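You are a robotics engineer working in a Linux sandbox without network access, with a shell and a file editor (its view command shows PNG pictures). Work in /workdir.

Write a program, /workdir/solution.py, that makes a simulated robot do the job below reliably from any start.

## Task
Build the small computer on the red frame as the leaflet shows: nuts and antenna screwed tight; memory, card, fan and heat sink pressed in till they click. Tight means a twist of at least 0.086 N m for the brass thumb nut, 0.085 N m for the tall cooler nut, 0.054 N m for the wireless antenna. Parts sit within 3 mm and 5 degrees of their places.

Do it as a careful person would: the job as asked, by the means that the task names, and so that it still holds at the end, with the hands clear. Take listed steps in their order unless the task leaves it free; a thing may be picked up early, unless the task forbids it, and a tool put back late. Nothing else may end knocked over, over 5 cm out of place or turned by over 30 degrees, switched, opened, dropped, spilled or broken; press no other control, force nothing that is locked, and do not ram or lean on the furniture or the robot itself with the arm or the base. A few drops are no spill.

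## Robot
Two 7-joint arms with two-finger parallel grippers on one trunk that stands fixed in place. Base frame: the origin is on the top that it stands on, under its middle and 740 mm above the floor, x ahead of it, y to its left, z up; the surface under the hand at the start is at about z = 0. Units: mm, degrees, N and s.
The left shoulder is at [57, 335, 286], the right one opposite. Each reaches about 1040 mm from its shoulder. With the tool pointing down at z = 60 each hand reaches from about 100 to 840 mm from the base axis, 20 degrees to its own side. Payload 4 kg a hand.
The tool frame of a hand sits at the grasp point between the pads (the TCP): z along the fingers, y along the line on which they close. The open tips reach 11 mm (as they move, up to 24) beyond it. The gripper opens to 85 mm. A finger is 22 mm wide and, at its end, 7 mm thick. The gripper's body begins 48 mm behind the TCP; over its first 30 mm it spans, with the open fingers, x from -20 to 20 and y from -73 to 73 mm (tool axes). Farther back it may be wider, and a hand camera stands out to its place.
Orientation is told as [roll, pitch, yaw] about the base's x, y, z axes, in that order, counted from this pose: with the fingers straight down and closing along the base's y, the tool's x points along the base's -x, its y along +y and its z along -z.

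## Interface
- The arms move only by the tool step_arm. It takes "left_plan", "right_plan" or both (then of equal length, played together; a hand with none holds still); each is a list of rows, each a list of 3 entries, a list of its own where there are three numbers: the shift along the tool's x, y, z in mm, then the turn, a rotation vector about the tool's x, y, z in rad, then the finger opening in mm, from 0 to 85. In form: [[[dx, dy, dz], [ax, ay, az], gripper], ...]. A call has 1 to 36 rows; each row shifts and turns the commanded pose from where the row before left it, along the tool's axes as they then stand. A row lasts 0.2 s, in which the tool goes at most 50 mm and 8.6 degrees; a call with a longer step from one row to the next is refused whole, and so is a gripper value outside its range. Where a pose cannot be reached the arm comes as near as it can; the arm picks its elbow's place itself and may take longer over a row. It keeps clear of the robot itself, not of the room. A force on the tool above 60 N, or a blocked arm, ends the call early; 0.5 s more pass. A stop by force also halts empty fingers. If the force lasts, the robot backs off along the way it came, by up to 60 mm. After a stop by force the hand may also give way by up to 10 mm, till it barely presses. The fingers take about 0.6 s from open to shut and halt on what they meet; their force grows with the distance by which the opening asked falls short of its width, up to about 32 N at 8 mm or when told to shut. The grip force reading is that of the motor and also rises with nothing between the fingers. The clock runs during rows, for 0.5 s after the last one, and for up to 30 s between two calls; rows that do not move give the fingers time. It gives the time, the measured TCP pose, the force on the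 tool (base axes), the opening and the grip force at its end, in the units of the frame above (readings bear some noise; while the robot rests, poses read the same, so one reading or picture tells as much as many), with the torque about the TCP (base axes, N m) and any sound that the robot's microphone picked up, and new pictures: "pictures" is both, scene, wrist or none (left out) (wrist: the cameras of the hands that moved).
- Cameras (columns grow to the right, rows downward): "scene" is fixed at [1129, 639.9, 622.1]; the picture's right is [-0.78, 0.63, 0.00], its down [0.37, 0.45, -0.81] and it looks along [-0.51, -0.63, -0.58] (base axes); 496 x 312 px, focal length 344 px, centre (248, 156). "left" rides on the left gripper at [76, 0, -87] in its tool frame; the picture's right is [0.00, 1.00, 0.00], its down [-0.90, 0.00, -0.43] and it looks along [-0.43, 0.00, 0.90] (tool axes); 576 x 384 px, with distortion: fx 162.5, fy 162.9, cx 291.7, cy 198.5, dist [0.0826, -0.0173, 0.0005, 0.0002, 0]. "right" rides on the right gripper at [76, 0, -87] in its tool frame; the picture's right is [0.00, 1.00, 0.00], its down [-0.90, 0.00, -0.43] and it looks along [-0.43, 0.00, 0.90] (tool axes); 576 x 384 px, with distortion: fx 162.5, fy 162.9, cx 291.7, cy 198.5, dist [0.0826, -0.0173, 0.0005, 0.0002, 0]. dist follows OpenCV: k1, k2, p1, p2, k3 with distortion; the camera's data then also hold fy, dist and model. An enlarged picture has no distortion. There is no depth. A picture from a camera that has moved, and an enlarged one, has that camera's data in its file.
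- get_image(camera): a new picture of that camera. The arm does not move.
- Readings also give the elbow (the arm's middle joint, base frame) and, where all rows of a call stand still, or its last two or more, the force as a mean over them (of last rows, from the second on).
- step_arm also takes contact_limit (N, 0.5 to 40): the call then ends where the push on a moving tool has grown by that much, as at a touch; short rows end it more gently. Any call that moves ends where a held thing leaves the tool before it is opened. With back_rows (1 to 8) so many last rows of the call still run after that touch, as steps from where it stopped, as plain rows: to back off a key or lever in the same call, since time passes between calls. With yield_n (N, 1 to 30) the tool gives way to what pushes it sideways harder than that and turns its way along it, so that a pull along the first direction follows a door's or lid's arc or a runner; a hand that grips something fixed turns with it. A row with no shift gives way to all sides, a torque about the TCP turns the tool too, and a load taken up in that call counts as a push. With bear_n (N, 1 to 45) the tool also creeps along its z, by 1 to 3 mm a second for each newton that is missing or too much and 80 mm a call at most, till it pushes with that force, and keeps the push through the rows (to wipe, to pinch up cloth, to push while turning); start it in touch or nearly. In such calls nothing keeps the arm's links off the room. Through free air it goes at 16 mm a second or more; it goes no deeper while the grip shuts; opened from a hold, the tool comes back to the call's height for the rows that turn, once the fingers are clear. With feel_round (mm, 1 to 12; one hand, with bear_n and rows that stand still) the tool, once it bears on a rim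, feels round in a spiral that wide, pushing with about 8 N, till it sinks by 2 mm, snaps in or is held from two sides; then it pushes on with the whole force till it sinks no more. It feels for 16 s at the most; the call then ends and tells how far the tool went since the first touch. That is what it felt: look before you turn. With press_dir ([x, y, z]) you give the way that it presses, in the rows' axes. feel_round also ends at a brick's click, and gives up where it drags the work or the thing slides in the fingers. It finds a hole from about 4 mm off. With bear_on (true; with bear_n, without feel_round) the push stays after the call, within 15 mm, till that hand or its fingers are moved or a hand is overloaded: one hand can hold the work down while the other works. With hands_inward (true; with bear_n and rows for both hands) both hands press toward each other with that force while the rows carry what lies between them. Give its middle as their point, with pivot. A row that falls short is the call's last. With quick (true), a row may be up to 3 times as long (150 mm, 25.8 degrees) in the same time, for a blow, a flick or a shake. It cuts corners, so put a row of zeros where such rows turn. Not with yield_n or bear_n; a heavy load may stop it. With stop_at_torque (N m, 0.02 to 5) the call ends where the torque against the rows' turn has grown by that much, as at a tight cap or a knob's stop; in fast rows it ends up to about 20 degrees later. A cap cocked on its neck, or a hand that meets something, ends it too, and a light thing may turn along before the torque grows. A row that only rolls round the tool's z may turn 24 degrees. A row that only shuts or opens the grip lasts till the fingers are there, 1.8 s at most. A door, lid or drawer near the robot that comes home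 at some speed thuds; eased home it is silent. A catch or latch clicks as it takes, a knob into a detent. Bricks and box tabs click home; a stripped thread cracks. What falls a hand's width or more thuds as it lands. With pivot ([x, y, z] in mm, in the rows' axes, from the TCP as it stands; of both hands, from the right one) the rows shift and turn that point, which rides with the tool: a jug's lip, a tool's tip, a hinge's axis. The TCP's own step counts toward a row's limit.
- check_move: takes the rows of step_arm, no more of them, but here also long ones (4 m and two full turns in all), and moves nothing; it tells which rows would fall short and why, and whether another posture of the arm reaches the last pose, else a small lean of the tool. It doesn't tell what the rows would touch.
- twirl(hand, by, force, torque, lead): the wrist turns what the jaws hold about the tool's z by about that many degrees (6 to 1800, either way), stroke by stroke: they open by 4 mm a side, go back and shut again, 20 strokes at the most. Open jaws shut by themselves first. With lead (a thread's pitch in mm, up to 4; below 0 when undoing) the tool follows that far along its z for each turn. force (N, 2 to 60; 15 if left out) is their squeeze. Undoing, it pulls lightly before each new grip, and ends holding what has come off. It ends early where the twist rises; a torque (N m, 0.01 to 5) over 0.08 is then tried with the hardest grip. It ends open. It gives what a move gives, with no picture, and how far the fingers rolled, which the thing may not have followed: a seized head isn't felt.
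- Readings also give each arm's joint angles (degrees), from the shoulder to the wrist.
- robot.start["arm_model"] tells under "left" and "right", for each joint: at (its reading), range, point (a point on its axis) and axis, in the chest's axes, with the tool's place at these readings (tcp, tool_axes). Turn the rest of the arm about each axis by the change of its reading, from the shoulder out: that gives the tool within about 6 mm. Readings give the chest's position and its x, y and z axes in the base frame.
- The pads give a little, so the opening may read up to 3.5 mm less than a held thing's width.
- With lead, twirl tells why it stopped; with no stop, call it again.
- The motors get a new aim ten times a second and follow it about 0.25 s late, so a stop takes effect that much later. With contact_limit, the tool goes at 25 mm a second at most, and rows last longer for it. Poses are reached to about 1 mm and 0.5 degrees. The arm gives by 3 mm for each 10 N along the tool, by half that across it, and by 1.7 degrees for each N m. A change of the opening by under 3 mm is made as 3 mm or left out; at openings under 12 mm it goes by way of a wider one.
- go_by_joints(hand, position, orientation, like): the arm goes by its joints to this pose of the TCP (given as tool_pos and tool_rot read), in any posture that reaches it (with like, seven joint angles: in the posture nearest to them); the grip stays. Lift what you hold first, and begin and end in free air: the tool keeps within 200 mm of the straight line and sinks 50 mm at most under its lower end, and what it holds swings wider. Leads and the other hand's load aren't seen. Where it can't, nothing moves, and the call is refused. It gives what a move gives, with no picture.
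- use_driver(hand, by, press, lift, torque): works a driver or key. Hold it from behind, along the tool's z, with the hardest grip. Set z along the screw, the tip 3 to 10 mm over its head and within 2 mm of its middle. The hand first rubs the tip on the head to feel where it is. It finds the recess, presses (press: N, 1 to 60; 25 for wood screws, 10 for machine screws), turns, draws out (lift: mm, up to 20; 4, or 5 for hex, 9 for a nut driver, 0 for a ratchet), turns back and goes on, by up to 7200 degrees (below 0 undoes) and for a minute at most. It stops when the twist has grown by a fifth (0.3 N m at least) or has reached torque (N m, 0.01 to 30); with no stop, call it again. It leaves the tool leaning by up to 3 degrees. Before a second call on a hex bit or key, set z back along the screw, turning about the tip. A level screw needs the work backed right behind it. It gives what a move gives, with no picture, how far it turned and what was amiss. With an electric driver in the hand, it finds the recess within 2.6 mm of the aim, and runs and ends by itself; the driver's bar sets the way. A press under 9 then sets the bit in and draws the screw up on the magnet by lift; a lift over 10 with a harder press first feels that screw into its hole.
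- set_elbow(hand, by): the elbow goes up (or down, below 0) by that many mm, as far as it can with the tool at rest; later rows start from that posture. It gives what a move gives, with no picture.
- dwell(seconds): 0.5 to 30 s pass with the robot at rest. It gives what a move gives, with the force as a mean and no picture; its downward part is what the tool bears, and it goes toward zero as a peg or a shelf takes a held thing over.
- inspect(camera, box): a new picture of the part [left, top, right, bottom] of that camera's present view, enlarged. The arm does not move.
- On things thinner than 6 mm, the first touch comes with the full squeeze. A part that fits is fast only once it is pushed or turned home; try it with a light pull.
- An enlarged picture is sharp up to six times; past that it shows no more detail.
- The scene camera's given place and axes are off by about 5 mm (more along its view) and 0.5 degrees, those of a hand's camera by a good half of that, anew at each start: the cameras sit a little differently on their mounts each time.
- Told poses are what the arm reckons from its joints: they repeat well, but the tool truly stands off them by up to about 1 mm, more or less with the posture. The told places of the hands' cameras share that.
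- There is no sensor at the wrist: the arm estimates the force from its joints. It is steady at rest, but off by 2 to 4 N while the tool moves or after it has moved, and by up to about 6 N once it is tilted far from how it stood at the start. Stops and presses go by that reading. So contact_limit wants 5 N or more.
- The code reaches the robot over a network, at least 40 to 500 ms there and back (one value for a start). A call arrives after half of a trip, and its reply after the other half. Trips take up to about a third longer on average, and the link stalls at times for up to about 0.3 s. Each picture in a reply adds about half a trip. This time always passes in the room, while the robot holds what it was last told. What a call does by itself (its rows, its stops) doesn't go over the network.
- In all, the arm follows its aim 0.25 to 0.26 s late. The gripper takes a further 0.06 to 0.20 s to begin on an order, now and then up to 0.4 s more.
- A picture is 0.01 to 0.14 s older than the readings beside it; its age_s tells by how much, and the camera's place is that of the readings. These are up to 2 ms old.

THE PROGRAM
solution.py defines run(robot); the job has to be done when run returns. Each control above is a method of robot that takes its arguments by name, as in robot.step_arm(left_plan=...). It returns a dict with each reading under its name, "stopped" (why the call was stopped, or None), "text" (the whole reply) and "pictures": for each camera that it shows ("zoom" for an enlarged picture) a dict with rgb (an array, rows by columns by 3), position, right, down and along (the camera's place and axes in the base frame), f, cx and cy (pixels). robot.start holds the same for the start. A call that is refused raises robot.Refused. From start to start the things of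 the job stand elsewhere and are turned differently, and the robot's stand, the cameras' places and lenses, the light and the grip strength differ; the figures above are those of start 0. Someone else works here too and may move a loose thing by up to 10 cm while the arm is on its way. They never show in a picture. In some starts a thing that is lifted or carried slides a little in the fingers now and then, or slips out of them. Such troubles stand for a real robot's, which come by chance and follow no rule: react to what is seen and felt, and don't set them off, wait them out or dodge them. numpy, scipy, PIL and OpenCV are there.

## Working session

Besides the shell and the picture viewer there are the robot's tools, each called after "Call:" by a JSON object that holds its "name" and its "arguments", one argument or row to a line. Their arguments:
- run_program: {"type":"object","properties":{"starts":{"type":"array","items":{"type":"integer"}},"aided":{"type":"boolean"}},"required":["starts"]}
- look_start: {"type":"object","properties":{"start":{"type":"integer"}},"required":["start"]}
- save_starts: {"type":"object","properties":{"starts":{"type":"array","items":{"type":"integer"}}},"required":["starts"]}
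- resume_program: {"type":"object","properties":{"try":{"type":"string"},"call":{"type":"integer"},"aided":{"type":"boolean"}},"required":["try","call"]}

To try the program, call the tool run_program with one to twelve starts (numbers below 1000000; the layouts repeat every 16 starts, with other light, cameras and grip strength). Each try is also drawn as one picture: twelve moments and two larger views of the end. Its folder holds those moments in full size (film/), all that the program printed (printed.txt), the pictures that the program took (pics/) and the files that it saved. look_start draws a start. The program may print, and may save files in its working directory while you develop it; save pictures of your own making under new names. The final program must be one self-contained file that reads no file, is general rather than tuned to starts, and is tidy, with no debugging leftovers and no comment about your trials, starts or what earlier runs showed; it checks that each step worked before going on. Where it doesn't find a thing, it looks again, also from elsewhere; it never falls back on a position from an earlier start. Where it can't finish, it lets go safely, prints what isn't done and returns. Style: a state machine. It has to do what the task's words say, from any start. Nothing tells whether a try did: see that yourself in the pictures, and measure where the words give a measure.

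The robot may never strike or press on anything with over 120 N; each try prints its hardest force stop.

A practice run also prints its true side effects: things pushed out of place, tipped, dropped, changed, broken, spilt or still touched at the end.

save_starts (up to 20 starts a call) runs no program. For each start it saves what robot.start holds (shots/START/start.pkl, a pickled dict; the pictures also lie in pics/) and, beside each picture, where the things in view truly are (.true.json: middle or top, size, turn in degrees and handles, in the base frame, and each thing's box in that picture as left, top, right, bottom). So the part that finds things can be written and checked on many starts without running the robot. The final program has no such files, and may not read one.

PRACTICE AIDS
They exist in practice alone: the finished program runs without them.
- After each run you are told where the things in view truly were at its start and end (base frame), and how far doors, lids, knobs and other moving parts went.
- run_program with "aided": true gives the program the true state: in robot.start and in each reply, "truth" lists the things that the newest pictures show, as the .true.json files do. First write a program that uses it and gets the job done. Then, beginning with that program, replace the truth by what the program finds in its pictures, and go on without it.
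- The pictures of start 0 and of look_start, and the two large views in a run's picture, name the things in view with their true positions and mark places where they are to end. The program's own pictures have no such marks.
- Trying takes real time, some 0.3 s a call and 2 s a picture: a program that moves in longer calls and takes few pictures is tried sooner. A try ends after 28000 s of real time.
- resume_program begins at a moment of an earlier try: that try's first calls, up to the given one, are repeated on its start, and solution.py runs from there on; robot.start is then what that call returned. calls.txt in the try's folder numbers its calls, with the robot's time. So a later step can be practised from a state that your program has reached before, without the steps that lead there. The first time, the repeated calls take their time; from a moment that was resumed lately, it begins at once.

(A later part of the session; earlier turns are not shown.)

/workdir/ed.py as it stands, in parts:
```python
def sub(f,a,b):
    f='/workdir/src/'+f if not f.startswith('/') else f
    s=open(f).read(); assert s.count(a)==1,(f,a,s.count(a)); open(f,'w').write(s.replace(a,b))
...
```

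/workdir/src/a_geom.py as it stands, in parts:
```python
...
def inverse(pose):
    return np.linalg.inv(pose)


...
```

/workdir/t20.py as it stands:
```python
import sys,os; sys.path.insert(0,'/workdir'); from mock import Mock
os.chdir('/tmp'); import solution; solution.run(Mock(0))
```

```bash
cd /workdir && ls && wc -l src/*.py && cat build.sh && cat subsets.txt && grep -n "def piercing" -A22 src/a_geom.py
```

```text
__pycache__
ba.py
bn.py
build.sh
cal4.pkl
calres.pkl
calres2.pkl
dev.py
dev_head.py
ds.py
ds2.py
ed.py
h1.py
h2.py
lib0.py
m1.pkl
m1.py
m2.pkl
m2.py
m3.pkl
m3.py
m4.py
m5.py
m6.py
m7.py
m8.py
meas.py
mock.py
mont.py
pics
runs
sets.py
shots
solution.py
src
src_old
start0
subsets.txt
t1.py
t10.py
t11.py
t12.py
t13.py
t14.py
t15.py
t16.py
t17.py
t18.py
t19.py
t2.py
t20.py
t3.py
t4.py
t5.py
t6.py
t7.py
t8.py
t9.py
t_close.py
t_collect.py
v
x1.py
x2.py
x3.py
x4.py
x5.py
y1.py
   278 src/a_geom.py
   285 src/b_shapes.py
   185 src/c_view.py
   259 src/d_tint.py
   259 src/e_arm.py
   173 src/f_kinds.py
   299 src/g_plan.py
    96 src/h_find.py
   295 src/i_scout.py
   311 src/j_build.py
  2440 total
#!/bin/sh
cd /workdir
if [ -n "$1" ]; then cat src/*.py dev_head.py $1 > solution.py; else cat src/*.py > solution.py; fi
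python3 -m py_compile solution.py
{'minutes':21,'setbacks':2,
 32:[0,1,2,3], 35:[0,3,4,5,8], 34:[0,9,10,12,11], 44:[13,14,15,0,12], 45:[0,1,2], 41:[0,4,5,6,7,8], 37:[0,12,11,13,15,9]}
128:def piercing(pose, boxes, points, eye, margin=0.2):
129-    """Which lines of sight from the points to the eye pass through one of the boxes (given in pose's frame)."""
130-    back, hit = inverse(pose), np.ones(len(points), bool)
131-    points, eye = carry(back, points), carry(back, eye)
132-    for group in (np.array([[boxes[:, 0].min(0), boxes[:, 1].max(0)]]), boxes):
133-        start = points[hit, None]
134-        way = np.where(np.abs(eye - start) < 1e-9, 1e-9, eye - start)
135-        a, b = (group[:, 0] + margin - start) / way, (group[:, 1] - margin - start) / way
136-        enter, leave = np.minimum(a, b).max(2), np.maximum(a, b).min(2)
137-        hit[hit] = ((enter < leave) & (leave > 0) & (enter < 1)).any(1)
138-    return hit
139-
140-
141-class Shape:
142-    """A rigid thing as the cameras see it: edges to fit, solids that hide, and coloured surface spots."""
143-
144-    def __init__(self, spacing=2.0):
145-        self.spacing = spacing
146-        self.points, self.tangents = np.zeros((0, 3)), np.zeros((0, 3))
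147-        self.solids = np.zeros((0, 2, 3))
148-        self.rods = []
149-        self.spots, self.tints = np.zeros((0, 3)), []
150-
```

```bash
cd /workdir && cat src/j_build.py
```

```text
# --------------------------------------------------------------------------
# The state machine.
# --------------------------------------------------------------------------

class Builder:
    """Each state is a method that does one thing, checks it and returns the next state; a setback leads to recover()."""

    MOST_STATES = 600
    MOST_SETBACKS = 7       # in one step

    def __init__(self, robot):
        self.robot, self.bench = robot, Bench()
        self.crew = Crew(robot, self.bench)
        self.scout = Scout(robot, self.crew, self.bench)
        self.steps, self.arm = list(STEPS), self.crew.arms[0]
        self.part = self.leg = self.failed = None
        self.setbacks = self.turned = 0

    def run(self):
        state = self.prepare
        for _ in range(self.MOST_STATES):
            try:
                state = state()
            except (Trouble, self.robot.Refused) as trouble:
                state = self.set_back(state, trouble)
            if state is None:
                break
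        self.finish()

    @property
    def step(self):
        return self.steps[0]

    def planner(self):
        return Planner(self.bench, self.crew, self.part, self.step)

    # -- finding the next part

    def prepare(self):
        for arm in self.crew.arms:
            arm.unwind()
        self.scout.find_frame()
        return self.survey

    def survey(self):
        self.scout.survey()
        return self.choose

    def choose(self):
        if not self.steps:
            return None
        parts = [thing for thing in self.bench.loose if thing.kind is self.step.kind]
        if not parts:
            self.part = None
            raise Trouble('it is nowhere to be seen')
        seat = self.bench.seat(self.step)[:3, 3]
        self.part, self.turned = min(parts, key=lambda part: np.linalg.norm(part.middle - seat)), 0
        return self.locate

    def locate(self):
        if self.scout.locate(self.part):
            self.scout.check_neighbours(self.part)
            return self.pick
        self.bench.loose.remove(self.part)
        self.part = None
        raise Trouble('it is gone from where it was')

    # -- picking it up and taking it along

    def pick(self):
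        part = self.part
        arm, part.pose, grip = self.planner().pick()
        self.arm = arm
        self.crew.travel(arm, arm.off(part.pose @ grip.poses[0], part), slack(grip.widths[0]))
        if not self.scout.confirm(part, arm.look_at(part.corners, 15)):
            raise Trouble('it is not where it was')
        goal = part.pose @ grip.poses[0]
        self.take(arm, grip, arm.off(goal, part), goal)
        lifted = arm.within_reach(raised(arm.aim, 18), arm.REACH + 2)
        if arm.move(lifted, step=5, contact_limit=22):
            self.let_go(arm)
            raise Trouble('it does not come up')
        return self.carry

    def take(self, arm, grip, *way):
        """Brings the open fingers round the part and shuts them."""
        if arm.creep(*way) > 2.5:
            raise Trouble('the fingers met something')
        arm.grip(0)
        if not -4.5 < arm.opening - grip.widths[0] < 2.5:
            arm.grip(slack(max(grip.widths[0], arm.opening)))
            raise Trouble('the fingers did not shut on it')
        # The fingers centre and square the part across their faces; along them it stays where it was.
        arm.load = Load(self.part, grip, nudged(np.eye(4), gap(np.eye(4), inverse(arm.pose) @ way[-1]) * (1, 0, 1, 0, 1, 0)) @ inverse(grip.poses[0]))
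        self.check_load(arm, arm.look_at(self.part.corners, 15))

    def check_load(self, arm, view):
        """Tells whether the part is still held as it was meant to be; if not, the grip is taken as it now is."""
        load = arm.load
        self.scout.follow(load, view)
        distance, angle = apart(inverse(load.pose), load.grip.poses[0])
        if distance < 3 and angle < 4:
            return True
        load.grip = Grips(inverse(load.pose)[None], load.grip.widths, load.grip.costs)
        return False

    def carry(self):
        self.leg = self.planner().next_leg(self.arm, self.arm.load.grip)
        return {'seat': self.seat, 'rest': self.put_down, 'pass': self.pass_on}[self.leg.end]

    def put_down(self):
        arm, pose = self.arm, self.leg.pose
        self.crew.travel(arm, raised(pose, 14) @ inverse(arm.load.pose))
        if not self.check_load(arm, arm.look_at(self.part.corners, 15)):
            return self.carry
        arm.creep(raised(pose, -4) @ inverse(arm.load.pose))
        if self.part.pose[2, 3] > pose[2, 3] + 4:
            raise Trouble('something is in the way')
        self.let_go(arm)
        return self.locate

    def pass_on(self):
        giver, taker, part, grip = self.arm, self.crew.other(self.arm), self.part, self.leg.grip
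        self.crew.travel(giver, self.leg.pose @ inverse(giver.load.pose))
        if not self.check_load(giver, giver.look_at(part.corners, 15)):
            return self.carry
        try:
            self.crew.cross(taker, part.pose @ grip.poses[0] @ shift(0, 0, -90), slack(grip.widths[0], 12))
            taker.go(part.pose @ grip.poses[0] @ shift(0, 0, -40), step=20, rest=1)
            if not self.scout.confirm(part, taker.look_at(part.corners, 15), (1.5,) * 6):
                raise Trouble('the other hand does not see it')
            goal = part.pose @ grip.poses[0]
            self.take(taker, grip, goal @ shift(0, 0, -35), goal)
        except Trouble:
            taker.load = None
            taker.grip(slack(grip.widths[0], 12))
            taker.move(taker.aim @ shift(0, 0, -90), step=20)
            raise
        width, giver.load, self.arm = giver.load.grip.widths[0], None, taker
        giver.grip(slack(width))
        giver.go(giver.aim @ shift(0, 0, -70), step=20)
        self.crew.park(giver)
        self.check_load(taker, taker.look_at(part.corners, 15))
        return self.carry

    def let_go(self, arm):
        width, arm.load = arm.load.grip.widths[0], None
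        arm.grip(slack(width))
        arm.go(arm.off(arm.aim, self.part), step=12)

    # -- putting it in

    def seat(self):
        arm, step, part, bench = self.arm, self.step, self.part, self.bench
        twin = at_height(inverse(bench.seat(step)) @ self.leg.pose, 0)

        def over(height):
            return arm.within_reach(raised(bench.seat(step) @ twin, height) @ inverse(arm.load.pose), arm.REACH + 3)

        def height():
            return part.pose[2, 3] - bench.seat(step)[2, 3]

        self.crew.travel(arm, over(step.mouth + 30))
        for lower in (True, False):
            seat = bench.seat(step)[:3, 3]
            view = arm.look_at(np.vstack([part.corners, part.corners - height() * Z]), 40)
            if not self.check_load(arm, view):
                return self.carry
            if not self.scout.align([view], seat, bench.host(step)):
                raise Trouble('the frame is not where it was')
            if lower:
                arm.go(over(step.mouth + 5), step=12, rest=2)
        arm.heard.clear()
        arm.creep(over(step.mouth + 4), over(step.rest - 4))
        lead_in = step.mouth - step.rest
        if height() > step.rest + 0.5 * lead_in:
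            felt = arm.feel_round()
            if height() > step.rest + (0.85 if felt else 0.65) * lead_in:
                raise Trouble('it does not go in')
        if step.thread and height() < step.rest - 2.8:
            raise Trouble('it went down beside its thread')
        for force in (20, 26) if step.press_at else ():
            if not self.clicked:
                arm.push(force)
        self.let_go(arm)
        return self.mount if step.press_at and self.clicked else self.verify

    @property
    def clicked(self):
        return any(re.search('snap|click', sound) for sound in self.arm.heard)

    def verify(self):
        part, step = self.part, self.step
        views = self.scout.examine(part)
        if not self.scout.align(views, part.middle, self.bench.host(step)):
            raise Trouble('the frame is not where it was')
        if not self.scout.match(part, views, flips=False):
            raise Trouble('it is not to be seen in its place')
        aside, over, angle = part.kind.offset(part.pose, self.bench.seat(step))
        if aside > 2.2 or over > step.rest + 2.2 or angle > (12 if step.thread else 3.5):
            raise Trouble(f'it sits {aside:.1f} mm aside, {over:.1f} mm high and {angle:.0f} degrees off')
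        return self.screw if step.thread else self.press if step.press_at else self.mount

    def press(self):
        """Presses a part home from above with the shut fingers."""
        arm, part = self.arm, self.part
        poses = np.array([arm.aimed(carry(part.pose, self.step.press_at), tip_reach(0), roll) for roll in range(-120, 121, 30)])
        pose = poses[np.argmax(np.minimum(self.bench.relief(part).headroom(poses, hand_skin(0.0, 0.0), 3), 6) - arm.effort(poses))]
        self.crew.travel(arm, arm.within_reach(raised(pose, 14), arm.REACH + 2), 0)
        arm.heard.clear()
        arm.creep(raised(pose, -6))
        for force in (24, 32, 40):
            if not self.clicked:
                arm.push(force)
        arm.go(raised(pose, 14))
        if not self.clicked:
            raise Trouble('it does not click')
        return self.mount

    def screw(self):
        """Runs a nut most of the way down in long strokes, and tightens it by feel."""
        step, thread, part = self.step, self.step.thread, self.part
        middle = (thread.tips + thread.top) / 2

        def grasp(arm, roll):
            return arm.aimed(carry(self.bench.seat(step), middle * Z), tip_reach(thread.width) - middle + thread.tips, roll)

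        arm = self.arm = min(self.crew.arms, key=lambda arm: angle_between(grasp(arm, 0)[:3, 2], -Z) + 2 * (arm is not self.arm))
        self.crew.travel(arm, arm.off(grasp(arm, -100), part), slack(thread.width))
        if not self.scout.align([arm.look_at(part.corners, 45)], part.middle):
            raise Trouble('the frame is not where it was')
        if arm.creep(arm.off(grasp(arm, -100), part), grasp(arm, -100)) > 2.5:
            raise Trouble('the fingers met something')
        free_run = 360 * step.rest / thread.pitch - 350
        for _ in range(12):
            degrees = min(160 - arm.roll, free_run - self.turned)
            if degrees > 20:
                self.turned += degrees
                arm.stroke(degrees, arm.roll + degrees + (160 if free_run - self.turned > 20 else 60), thread.width, thread.pitch)
        stops = 0
        for _ in range(6):
            arm.go(grasp(arm, arm.posture(arm.aim)[3]), step=5)
            self.turned += 1
            stops = (stops + 1) * arm.twirl(by=720, force=15, torque=thread.torque, lead=thread.pitch)
            if stops == 2:
                arm.go(arm.off(arm.aim, part), step=12)
                return self.mount
        raise Trouble('it does not get tight')

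    def mount(self):
        part, step = self.part, self.steps.pop(0)
        seat = self.bench.seat(step)
        part.pose = seat if step.thread or step.press_at else at_height(part.shape.levelled(part.pose), seat[2, 3])
        self.bench.loose.remove(part)
        self.bench.mounted.append(part)
        self.part, self.setbacks = None, 0
        return self.choose

    # -- when something goes wrong

    def set_back(self, state, trouble):
        self.setbacks += 1
        print(f'{self.step.kind.name}, {state.__name__}: {trouble}')
        if state != self.recover:
            self.failed = state
        if isinstance(trouble, Dropped):
            self.arm.load = None
            floor = self.bench.relief(self.part).heights(self.part.middle)
            self.part.pose = self.part.shape.rested(self.part.pose, float(floor))
        return self.recover if self.setbacks <= self.MOST_SETBACKS else None

    def recover(self):
        arm, failed = self.arm, self.failed
        if not arm.load and arm.asked < arm.opening:
            arm.grip(slack(arm.opening))
        if failed in (self.seat, self.verify, self.press, self.screw):
            self.scout.check_frame(arm)
        if arm.load:
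            return self.carry
        if failed == self.prepare:
            return self.prepare
        if self.part is None:
            return self.survey
        return self.screw if self.turned else self.locate

    def finish(self):
        """Puts down what is still held, takes the hands away and tells what isn't done."""
        for action in (self.unload, *(partial(self.crew.park, arm) for arm in (self.arm, self.crew.other(self.arm)))):
            try:
                action()
            except (Trouble, self.robot.Refused) as trouble:
                print(f'while finishing: {trouble}')
        left = [step.kind.name for step in self.steps]
        print('Not done: ' + ', '.join(left) + '.' if left else 'The computer is built.')

    def unload(self):
        arm, part = self.arm, self.part
        if arm.load:
            points, room = self.bench.clearings
            free = self.bench.relief(part).heights(points, part.shape.radius) <= MAT_TOP
            spot = points[np.argmax(np.minimum(room, part.shape.radius + 30) * free - np.linalg.norm(points - part.middle, axis=1) / 50)]
            pose = part.shape.rested(shift(spot - part.middle) @ part.pose, spot[2])
            self.crew.travel(arm, arm.within_reach(raised(pose, 30) @ inverse(arm.load.pose)))
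            arm.creep(raised(arm.aim, -45))
            self.let_go(arm)


def run(robot):
    Builder(robot).run()
```

```bash
cd /workdir && cat ed.py && python3 - <<'E'
from ed import *
sub('a_geom.py', "    back, hit = inverse(pose), np.ones(len(points), bool)\n", "    if not len(boxes):\n        return np.zeros(len(points), bool)\n    back, hit = inverse(pose), np.ones(len(points), bool)\n")
E
./build.sh y1.py && cat y1.py dev_head.py && (time OMP_NUM_THREADS=1 python3 t20.py 2>&1 | tail -20)
```

```text
def sub(f,a,b):
    f='/workdir/src/'+f if not f.startswith('/') else f
    s=open(f).read(); assert s.count(a)==1,(f,a,s.count(a)); open(f,'w').write(s.replace(a,b))
def between(f,a,b,new):
    f='/workdir/src/'+f if not f.startswith('/') else f
    s=open(f).read(); assert s.count(a)==1,(a,s.count(a)); i=s.index(a); j=s.index(b,i+1) if b else len(s); open(f,'w').write(s[:i]+new+s[j:])

START=int(os.getcwd().split('start')[-1]) if 'start' in os.getcwd() else 0
SUBSETS=eval(open('/workdir/subsets.txt').read())
def run(robot):
    w=Watched(robot,1500,SUBSETS['minutes']); B=Builder(w); sc=B.scout; D=open('D.pkl','wb'); pics=[0]; t00=time.time()
    if START in SUBSETS: B.steps=[STEPS[k] for k in SUBSETS[START]]
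    B.MOST_SETBACKS=SUBSETS.get('setbacks',7)
    look=Arm.look
    def numbered(a,box): v=look(a,box); v.n=pics[0]; pics[0]+=1; return v
    Arm.look=numbered
    def snap():
        b=B.bench; tag=lambda t:(t.kind.name if t.kind else 'leaflet' if t.shape is LEAFLET else 'holder '+next(k.name for k in KINDS if k.holder is t.shape),t.pose,b.fixtures.index(t.holder) if t.holder else None)
        return dict(frame=b.frame.pose,mat=b.mat and b.mat.pose,fixtures=[tag(t) for t in b.fixtures],loose=[tag(t) for t in b.loose],mounted=[tag(t) for t in b.mounted])
    bare=lambda vs:[{k:x for k,x in frozen(v).items() if k!='rgb'} for v in vs]
    def record(**k): pickle.dump(dict(k,truth=w.truth,call=w.n),D); D.flush()
    def wrap(name,f): real=getattr(sc,name); setattr(sc,name,lambda *a,**k:f(real,*a,**k))
    def match(real,t,vs,**k):
        s0,p=snap(),t.pose; r=real(t,vs,**k); record(f='match',bench=s0,kind=t.kind.name,pose=p,views=bare(vs),out=t.pose,ok=r,k=k)
        w.say('  MATCH',t.kind.name,r,'pic',vs[0].n,'%.2f'%sc.likeness(t,vs)(t.pose[None],.7)[0],t.middle,true_error(w,t)); return r
    def confirm(real,t,v,*a):
        s0,p=snap(),t.pose; r=real(t,v,*a); record(f='confirm',bench=s0,kind=t.kind.name,pose=p,views=bare([v]),out=t.pose,ok=r)
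        w.say('  CONFIRM',r,'pic',v.n,'%.2f'%sc.likeness(t,[v])(t.pose[None],.7)[0],'moved',gap(p,t.pose),true_error(w,t)); return r
    def follow(real,l,v):
        p,s=l.pose,l.shown; r=real(l,v); record(f='follow',kind=l.part.kind.name,pose=p,shown=s,width=l.grip.widths[0],views=bare([v]),out=l.pose)
        w.say('  FOLLOW pic',v.n,'slid %.1f %.1f'%r,'shown-pose',gap(l.pose@shift(l.part.shape.middle),l.shown@shift(l.part.shape.middle)),true_error(w,l.part)); return r
    def align(real,vs,pt,host=None):
        s0,p=snap(),B.bench.frame.pose; r=real(vs,pt,host); record(f='align',bench=s0,point=pt,views=bare(vs),out=B.bench.frame.pose,ok=r)
        w.say('  ALIGN',r,'pic',vs[0].n,'sup %.2f'%last[0],'by',carry(B.bench.frame.pose@inverse(p),pt)-pt,'frame',gap(np.eye(4),B.bench.frame.pose)[[0,1,2,5]],*[true_error(w,t) for t in B.bench.mounted[:1]]); return r
    def candidates(real,kind,*a,**k):
        r=real(kind,*a,**k); keep,w.truth=w.truth,list(w.seen.values()); w.say('  CAND',kind.name,[('%.2f'%c,carry(p,kind.shape.middle).round().tolist(),true_error(w,Thing(kind.shape,p,kind))[:18]) for p,c in r]); w.truth=keep; return r
    for n,f in dict(match=match,confirm=confirm,follow=follow,align=align,candidates=candidates).items(): wrap(n,f)
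    last=[0]; adj=adjust
    def noted(*a): r=adj(*a); last[0]=r[1]; return r
    globals()['adjust']=noted
    def spy(name):
        real=getattr(Builder,name)
        def f(*a):
            w.say('==',name,B.steps and B.step.kind.name,'t%.0f real %.0f'%(w.t,time.time()-t00),*a[1:2]*(name=='set_back'))
            if name=='let_go' and B.steps: w.say('  HEIGHT %.1f'%(B.part.pose[2,3]-B.bench.seat(B.step)[2,3]),'rest',B.step.rest,B.arm.heard)
            try: r=real(B,*a)
            except (Trouble,w.Refused): raise
            except Exception as e: w.say(traceback.format_exc()); print(traceback.format_exc()[-300:]); raise Trouble('BUG')
            if name=='set_back' and r is None and START in SUBSETS and len(B.steps)>1 and B.step.kind not in(MOTHERBOARD,COOLER):
                B.unload(); B.steps.pop(0); B.setbacks=0; B.part=None; return B.choose
            return r
        f.__name__=name; setattr(B,name,f)
    for n in 'prepare survey choose locate pick carry put_down pass_on seat let_go verify press screw mount set_back recover'.split(): spy(n)
    try: B.run()
    except Watchdog: print('WATCHDOG at',B.steps and B.step.kind.name,len(B.steps),'left')
    except Exception: print(traceback.format_exc()[-400:])
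    import resource; print('t %.0f real %.0f cpu %.0f rss %d pics %d'%(w.t,time.time()-t00,time.process_time(),resource.getrusage(0).ru_maxrss/1e3,pics[0]))


# ======== development harness ========
import os, pickle, sys, time, traceback
np.set_printoptions(precision=1, suppress=True, linewidth=200)
TRUE_NAMES={MOTHERBOARD:'mother',SUPPLY:'power',CARD:'card',DRIVE:'drive',MEMORY:'memory',COOLER:'cooler block',FAN:'fan',PROCESSOR:'processor',HEAT_SINK:'sink',THUMB_NUT:'thumb',TALL_NUT:'tall',ANTENNA:'antenna'}
class Watchdog(BaseException): pass
class Watched:
    """Counts calls and real time; logs; keeps the newest truth."""
    def __init__(s,robot,calls,minutes):
        s.r,s.left,s.end=robot,calls,time.time()+60*minutes; s.start,s.Refused=robot.start,robot.Refused; s.truth=[]; s.n=0; s.t=0
        s.log=open('log.txt','w'); s.seen={}
    def say(s,*a): print(*a,file=s.log,flush=True)
    def __getattr__(s,name):
        def call(**k):
            s.n+=1
            if s.n>s.left or time.time()>s.end: raise Watchdog()
            try: r=getattr(s.r,name)(**k)
            except s.Refused as e: s.say('#%d'%s.n,name,'REFUSED',e); raise
            s.t=r.get('time',s.t); t=r.get('truth')
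            if t is not None and r.get('pictures'):
                s.truth=t if isinstance(t,list) else t['things']
                for x in s.truth: s.seen[(x['name'],tuple(x['centre']))]=x
            h=k.get('hand') or k.get('camera') or ('left' if 'left_plan' in k else 'right')
            if name!='inspect' and h!='scene':
                extra=' | '.join(l for l in r['text'].split('\n') if not re.match(r'(left|right)_|chest|time|(left|right) joints|truth',l)).split('; the commanded')[0][:230]
                s.say('#%d t%.0f'%(s.n,s.t),name[:5],h[0],len(k.get(h+'_plan',())),{a:b for a,b in k.items() if a in('contact_limit','bear_n','feel_round','torque','by')} or '',r[h+'_tool_pos'],r[h+'_tool_rot'],'F',r[h+'_force'],'w',r[h+'_grip_width'],'J7',r[h+'_joint angles'][6],extra)
            else: s.say('#%d t%.0f'%(s.n,s.t),name,h,k.get('box'))
            return r
        return call
def frozen(v): return {k:x for k,x in v.__dict__.items() if k not in('smooth','hsv','edges')}
def true_error(w,thing,pose=None):
    pose=thing.pose if pose is None else pose; m=carry(pose,thing.shape.middle)
    ts=[t for t in w.truth if TRUE_NAMES.get(thing.kind,'~') in t['name']]
    if not ts: return 'no truth'
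    t=min(ts,key=lambda t:np.linalg.norm(m-t['centre'])); n=thing.kind.turns
    yaw=wrapped((heading(pose[:3,0])-t['yaw']+90)*n)/n if n else 0
    return 'err %s foot %+.1f yaw %+.1f tilt %.0f/%.0f'%((m-t['centre'])[:2],thing.shape.heights(pose)[0]-t['foot_top_z'][0],yaw,angle_between(pose[:3,2],Z),t['tilt'])
def dump_bench(b):
    tag=lambda t:(t.kind.name if t.kind else None,t.shape.bounds,t.pose)
    return dict(frame=b.frame.pose,mat=b.mat.pose,fixtures=[tag(t) for t in b.fixtures],loose=[tag(t) for t in b.loose],mounted=[tag(t) for t in b.mounted])
motherboard, survey: the left camera does not show the frame as expected
motherboard, survey: the left camera does not show the frame as expected
motherboard, survey: the left camera does not show the frame as expected
Not done: motherboard, brass thumb nut, brass thumb nut, heat sink, processor, cooler, tall cooler nut, tall cooler nut, fan, memory module, memory module, antenna, graphics card, drive, drive, power supply.
t 58 real 5 cpu 6 rss 136 pics 15
real	0m6.450s
user	0m5.563s
sys	0m0.189s
```

```bash
cd /workdir && cat src/i_scout.py
```

```text
# --------------------------------------------------------------------------
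# Moving over the bench, and keeping what is known of it true.
# --------------------------------------------------------------------------

class Crew:
    """Both arms. One works at a time, while the other waits at its side."""

    CLEARANCE = 18.0    # over what is known to stand there
    BLIND = 140.0       # height of the TCP while something may stand where it isn't known

    def __init__(self, robot, bench):
        self.bench = bench
        self.arms = Arm(robot, 'left'), Arm(robot, 'right')

    def other(self, arm):
        return self.arms[1 - self.arms.index(arm)]

    def nearest(self, point):
        return min(self.arms, key=lambda arm: np.linalg.norm(point - arm.shoulder))

    @staticmethod
    def outline(arm, opening):
        """Points on the hand and on what it holds."""
        groups = hand_skin(float(round(max(opening, arm.opening))), float(round(min(opening, arm.opening))))
        if arm.load:
            groups += ((carry(arm.load.pose, skin([arm.load.part.shape.bounds], 12)), 6.0),)
        return groups

    def clear_over(self, arm, pose):
        """The pose, raised as far as the open hand needs."""
        room = self.bench.relief().headroom(pose[None], self.outline(arm, 85), 6)[0]
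        height = max(pose[2, 3] + max(self.CLEARANCE - room, 0), 0 if self.bench.complete else self.BLIND)
        return arm.within_reach(at_height(pose, height))

    def cross(self, arm, goal, opening=None):
        """Rises as far as is needed, crosses, and comes straight down on the goal."""
        opening = arm.asked if opening is None else opening
        relief, groups = self.bench.relief(*(hand.load.part for hand in self.arms if hand.load)), self.outline(arm, arm.opening if arm.load else opening)
        for height in np.arange(90 if self.bench.complete else self.BLIND, 480, 20):
            start, end = (arm.within_reach(at_height(pose, height)) if pose[2, 3] < height else pose for pose in (arm.aim, goal))
            path = arm.sweep(start, end)
            if relief.headroom(np.array([start, *path]), groups, 22).min() > self.CLEARANCE:
                break
        arm.go(start, opening, *path, goal, rest=1)

    def park(self, arm):
        if apart(arm.pose, arm.rest_pose)[0] > 30:
            self.cross(arm, arm.rest_pose)

    def travel(self, arm, goal, opening=None):
        self.park(self.other(arm))
        self.cross(arm, goal, opening)


class Scout:
    """Finds things with the hands' cameras."""

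    FAINT, FOUND, SURE = 0.3, 0.52, 0.6

    def __init__(self, robot, crew, bench):
        self.robot, self.crew, self.bench = robot, crew, bench
        self.calibrated, self.rounds = [], 0

    # -- the bench as a whole

    def find_frame(self):
        pictures = self.robot.start['pictures']
        frame = spot_frame([View(pictures['scene'])] + [View(pictures[arm.name]) for arm in self.crew.arms])
        for arm, y in itertools.product(self.crew.arms, (250, 0)):
            if frame is None:
                self.crew.travel(arm, arm.within_reach(arm.posed((600, y * arm.side, 330), -Z, 0)), 85)
                frame = spot_frame([arm.look([30, 0, 546, 344])])
        if frame is None:
            raise Trouble('the red frame is nowhere to be seen')
        self.bench.frame = Thing(FRAME, frame)

    def calibrate(self, arm):
        frame, views = self.bench.frame, []
        way = (frame.middle - arm.shoulder) * (1, 1, 0)
        middle = (frame.middle - unit(way) * max(np.linalg.norm(way) - 640, 0)) * (1, 1, 0)
        for roll, height, aside, back in ((90, 210, 30, 0), (0, 170, 0, 40), (-80, 140, -10, 10), (140, 150, -50, 50)):
            position = middle + aside * arm.side * np.cross(Z, unit(way)) - back * unit(way) + height * Z
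            self.crew.travel(arm, arm.within_reach(arm.posed(position, -Z, roll * arm.side), 715), 85)
            views.append(arm.look_at(frame.corners))
        error, pose, support = calibrate(frame.pose, views, arm.look_at(carry(arm.pose, pads_shape(arm.opening).points), 5))
        if support < 0.6:
            raise Trouble(f'the {arm.name} camera does not show the frame as expected')
        arm.mount_error, frame.pose = error, pose
        self.calibrated.append(arm)

    def overview(self, arm):
        """Pictures of the arm's side of the bench, from other places each time."""
        views = []
        for station in range(5):
            zigzag, onward = 45 * (-1) ** (station + self.rounds), 30 + 100 * station + 37 * (self.rounds % 3)
            camera = shift(self.bench.frame.middle * (1, 1, 0) + (zigzag - 50, arm.side * onward, 220))
            self.crew.travel(arm, arm.within_reach(camera @ turn(Z, 90 * arm.side) @ DOWNWARD @ shift(-55, 0, 0), 715), 85)
            views += [arm.look(box) for box in ((90, 60, 330, 220), (254, 60, 494, 220))] + [arm.look((70, 0, 514, 296))]
        return views

    def find_fixtures(self, views):
        mat, share = find_mat(self.bench.frame.pose, views)
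        if share < 0.1:
            raise Trouble('the mat cannot be made out')
        leaflet, score = find_leaflet(mat, views)
        self.bench.mat, self.bench.clearings = Thing(MAT, mat), find_clearings(mat, views)
        if score > self.FAINT:
            self.bench.fixtures.append(Thing(LEAFLET, leaflet))

    def survey(self):
        views = []
        for arm in self.crew.arms:
            if arm not in self.calibrated:
                self.calibrate(arm)
            views += self.overview(arm)
        if not self.bench.mat:
            self.find_fixtures(views[2::3])
        del views[2::3]
        self.search(views)

    def search(self, views):
        """Searches the views for all the parts that are missing."""
        bench, margin = self.bench, 110 + 60 * min(self.rounds, 3)
        region = np.transpose([bench.mat.corners.min(0) - (margin, margin - 80, 0), bench.mat.corners.max(0) + margin - 80])[:2]
        doubtful = []
        for kind in KINDS:
            wanted = bench.missing(kind)
            found = self.candidates(kind, views, region, anyhow=self.rounds > 0) if wanted else []
            sure = max([self.SURE] + [score + 0.06 for _, score in found[wanted:]])
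            for pose, score in found:
                (self.add if score > sure else doubtful.append)(Thing(kind.shape, pose, kind))
            if kind is PROCESSOR and not self.rounds:
                self.find_empty_holder(CARD, views, region)
        for thing in doubtful:
            if bench.missing(thing.kind) and not self.taken(thing) and self.match(thing, self.examine(thing)) and not self.taken(thing):
                self.add(thing)
        self.rounds += 1

    def taken(self, thing):
        """Whether something else is known to be where this thing seems to be."""
        return any(within(inverse(other.pose)[None], thing.middle[None], other.shape.solids, 2)[0] for other in self.bench.things(thing))

    def add(self, thing):
        self.bench.loose.append(thing)
        if thing.kind.holder and thing.pose[2, 2] > 0.96:
            thing.pose = thing.shape.levelled(thing.pose)
            thing.holder = Thing(thing.kind.holder, thing.pose)
            self.bench.fixtures.append(thing.holder)

    def find_empty_holder(self, kind, views, region):
        poses, scores = sweep_views(Likeness(kind.holder, views, self.bench.hiding()), (UPRIGHT,), region, (MAT_TOP,), 2)
        if len(poses) and scores[0] > self.SURE:
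            self.bench.fixtures.append(Thing(kind.holder, kind.holder.rested(kind.holder.levelled(poses[0]), MAT_TOP)))

    def candidates(self, kind, views, region, anyhow, without=()):
        """The likeliest places of a kind, with their scores: as it stands at the start, or anyhow and on anything."""
        others = self.bench.hiding(*without)
        searches = [(Likeness(kind.shape, views, others), kind.levels + (MAT_TOP / 2,) * (anyhow and min(kind.levels) > MAT_TOP))]
        if anyhow:
            searches += [(Likeness(kind.shape, views, others, over=level + 10, ground='any'), (level,)) for level in (PLATE_TOP, BOARD_SEAT + 2)]
        stances = kind.stances if anyhow else (UPRIGHT, *(stance for stance in kind.rests if kind.topples and stance is not UPRIGHT))
        results = [sweep_views(likeness, stances, region if k == 0 else self.footprint(region), levels, kind.turns or 360)
                   for k, (likeness, levels) in enumerate(searches)]
        poses, scores = (np.concatenate(column) for column in zip(*results))
        found = []
        for best in np.argsort(-scores)[:(scores > self.FAINT).sum()]:
            middle = carry(poses[best], kind.shape.middle)
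            if all(np.linalg.norm(middle - carry(pose, kind.shape.middle)) > max(kind.shape.radius / 2, 14) for pose, _ in found):
                found.append((poses[best], scores[best]))
        return found[:4]

    def footprint(self, region):
        """The part of the region that the frame covers."""
        corners = self.bench.frame.corners[:, :2]
        return np.clip(np.transpose([corners.min(0), corners.max(0)]), region[:, :1], region[:, 1:])

    # -- single things

    def examine(self, thing, reach=25.0):
        """Two pictures of a thing and of what is within reach of it, from sides that show it well."""
        arm, rolls = self.crew.nearest(thing.middle), np.arange(-120, 121, 40)
        height = thing.corners[:, 2].max() + 35 + 0.6 * (thing.shape.radius + reach)
        poses = [arm.within_reach(arm.posed((*thing.middle[:2], height), -Z, roll) @ shift(-10, 0, 0)) for roll in rolls]
        points = thing.middle + 0.8 * (thing.corners - thing.middle)
        hidden = np.array([np.any([piercing(pose, shape.solids, points, carry(tool, arm.told_mount[:3, 3]))
                                   for shape, pose in self.bench.hiding(thing, thing.holder)], 0).mean() for tool in poses])
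        views = []
        for _ in range(2):
            best = np.argmin(hidden + np.abs(rolls - arm.roll) / 1000)
            hidden[np.abs(rolls - rolls[best]) < 70] += 1
            self.crew.travel(arm, self.crew.clear_over(arm, poses[best]), 85)
            views.append(arm.look_at(thing.corners, reach))
        return views

    def likeness(self, thing, views):
        foot = thing.shape.heights(thing.pose)[0]
        return Likeness(thing.shape, views, self.bench.hiding(thing, thing.holder), 30, foot + 4, 'ground' if foot < 10 else 'any')

    def match(self, thing, views, flips=True):
        """Brings a thing's pose up to date, if the views show it close to where it was; tells whether they do."""
        shape, likeness = thing.shape, self.likeness(thing, views)
        ways = [turn(Z, yaw) @ over for over in (UPRIGHT, UPSIDE_DOWN) for yaw in range(0, 360 // (thing.kind.turns or 360), 90)]
        starts = np.array([thing.pose @ shift(shape.middle) @ way @ shift(-shape.middle) for way in ways[:None if flips else 1]])
        spin = np.degrees(2.5 / shape.radius)
        poses, scores = climb(likeness, starts, np.array([3, 3, 2, spin, spin, 1.5 * spin]), np.geomspace(2.5, 0.5, 7),
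                              lambda trials: 0.06 * (1 - trials[:, 2, 2]))
        if likeness(poses[:1], 0.7)[0] < self.FOUND:
            return False
        others = self.bench.hiding(thing)
        pose = fit(shape, poses[0], views, (1, 1, 1, spin / 2, spin / 2, spin / 2), others, (1.4, 1.0, 0.7, 0.5))[0]
        if apart(pose, shape.levelled(pose))[1] < 2.5 + 0.5 * spin:
            pose = fit(shape, shape.levelled(pose), views, (1, 1, 1, 0.05, 0.05, spin / 2), others, (1.4, 1.0, 0.7, 0.5, 0.4))[0]
        if thing.holder and not thing.examined and pose[2, 2] > 0.99:
            thing.holder.pose = pose
        thing.pose, thing.examined = pose, True
        return True

    def check_neighbours(self, part):
        """Looks closely at the tall things beside a part, which the hand has to pass."""
        for thing in self.bench.loose:
            distance = np.linalg.norm((carry(thing.pose, thing.shape.points) - part.middle)[:, :2], axis=1).min()
            if not thing.examined and distance < 75 and thing.corners[:, 2].max() > part.middle[2] + 35:
                self.match(thing, self.examine(thing))

    def locate(self, thing):
        """Looks at a loose thing closely, and round about if it is gone; tells whether it was found."""
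        if self.match(thing, self.examine(thing)):
            return True
        region = thing.middle[:2, None] + (-125, 125)
        for pose, _ in self.candidates(thing.kind, self.examine(thing, 125), region, True, (thing, thing.holder))[:2]:
            thing.pose = pose
            if self.match(thing, self.examine(thing)):
                return True
        return False

    def confirm(self, thing, view, sigma=(1, 1, 0.1, 0.03, 0.03, 1)):
        """Corrects a thing's pose a little, for the hand that took the picture; tells whether it is still there."""
        pose = fit(thing.shape, thing.pose, [view], sigma, self.bench.hiding(thing))[0]
        if self.likeness(thing, [view])(pose[None], 0.7)[0] < self.FAINT or apart(pose, thing.pose)[0] > 4:
            return False
        thing.pose = pose
        return True

    # -- what is in a hand, and where it goes

    def follow(self, load, view):
        """Notes how the held part has slid in the fingers; returns by how many millimetres and degrees."""
        shape, before = load.part.shape, load.pose if load.shown is None else load.shown
        likeness = Likeness(shape, [view], ground='any')
        pads, spin = shift(0, 0, tip_reach(load.grip.widths[0]) - 8), np.degrees(1.5 / shape.radius)
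        slides = np.array(list(itertools.product(np.arange(-6, 6.1, 1.5), np.arange(-6, 12.1, 1.5), spin * np.arange(-6, 7))))
        trials = view.tool @ pads @ np.array([shift(x, 0, z) @ turn(Y, angle) for x, z, angle in slides]) @ inverse(pads) @ before
        starts = view.tool @ before, trials[np.argmax(likeness(trials, 1.0) - 0.002 * np.abs(slides / (1, 1, spin)).sum(1))]
        poses = np.array([fit(shape, pose, [view], (0.7, 0.5, 0.7, 0.3, spin, 0.3), reaches=(1.4, 1.0, 0.7, 0.5, 0.4), axes=view.tool)[0]
                          for pose in starts])
        shown = inverse(view.tool) @ poses[np.argmax(likeness(poses, 0.5) - (0, 0.04))]
        distance, angle = apart(before @ shift(shape.middle), shown @ shift(shape.middle))
        slid = distance > (1.8 if load.shown is None else 0.9) or angle > 0.6 + spin / 2
        if slid:
            load.pose = shown @ inverse(before) @ load.pose
        if slid or load.shown is None:
            load.shown = shown
        load.part.pose = view.tool @ load.pose
        return distance * slid, angle * slid

    def align(self, views, point, host=None):
        """Brings the pose of the frame, with all that is on it, up to date near a point; tells whether the views bear it out."""
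        bench = self.bench
        bases = [bench.frame, *bench.mounted[:1]]

        def change(x):
            return nudged(shift(point), x) @ shift(-point)

        sightings = [Sighting(thing.shape, view, lambda x, thing=thing, view=view: (change(x) @ thing.pose, view.pose), bench.hiding(thing))
                     for thing in bases for view in views]
        x, support = adjust(sightings, (1.5, 1.5, 0.5, 0.002, 0.002, 0.2), (3, 2, 1.4, 1, 0.7, 0.5))
        if support < 0.45:
            return False
        bench.move_frame(change(x))
        if host and host not in bases:
            host.pose = fit(host.shape, host.pose, views, (0.5, 0.5, 0.02, 0.002, 0.002, 0.7), bench.hiding(host), (1, 0.7, 0.5))[0]
        return True

    def check_frame(self, arm):
        """Looks at the whole frame, and searches for it if it has been moved."""
        frame, near = self.bench.frame, range(-110, 111, 10)
        self.crew.travel(arm, arm.within_reach(arm.posed(frame.middle + (-30, 0, 210), -Z, 90 * arm.side), 715))
        views = [arm.look_at(frame.corners, 70)]
        if not self.align(views, frame.middle):
            poses = scattered(frame.pose, FRAME, near, near, range(-20, 21, 5))
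            self.bench.move_frame(likeliest(Likeness(FRAME, views), poses, (6, 6, 0, 0, 0, 2), 7)[0] @ inverse(frame.pose))
            if not self.align(views, frame.middle):
                raise Trouble('the frame cannot be made out')
```

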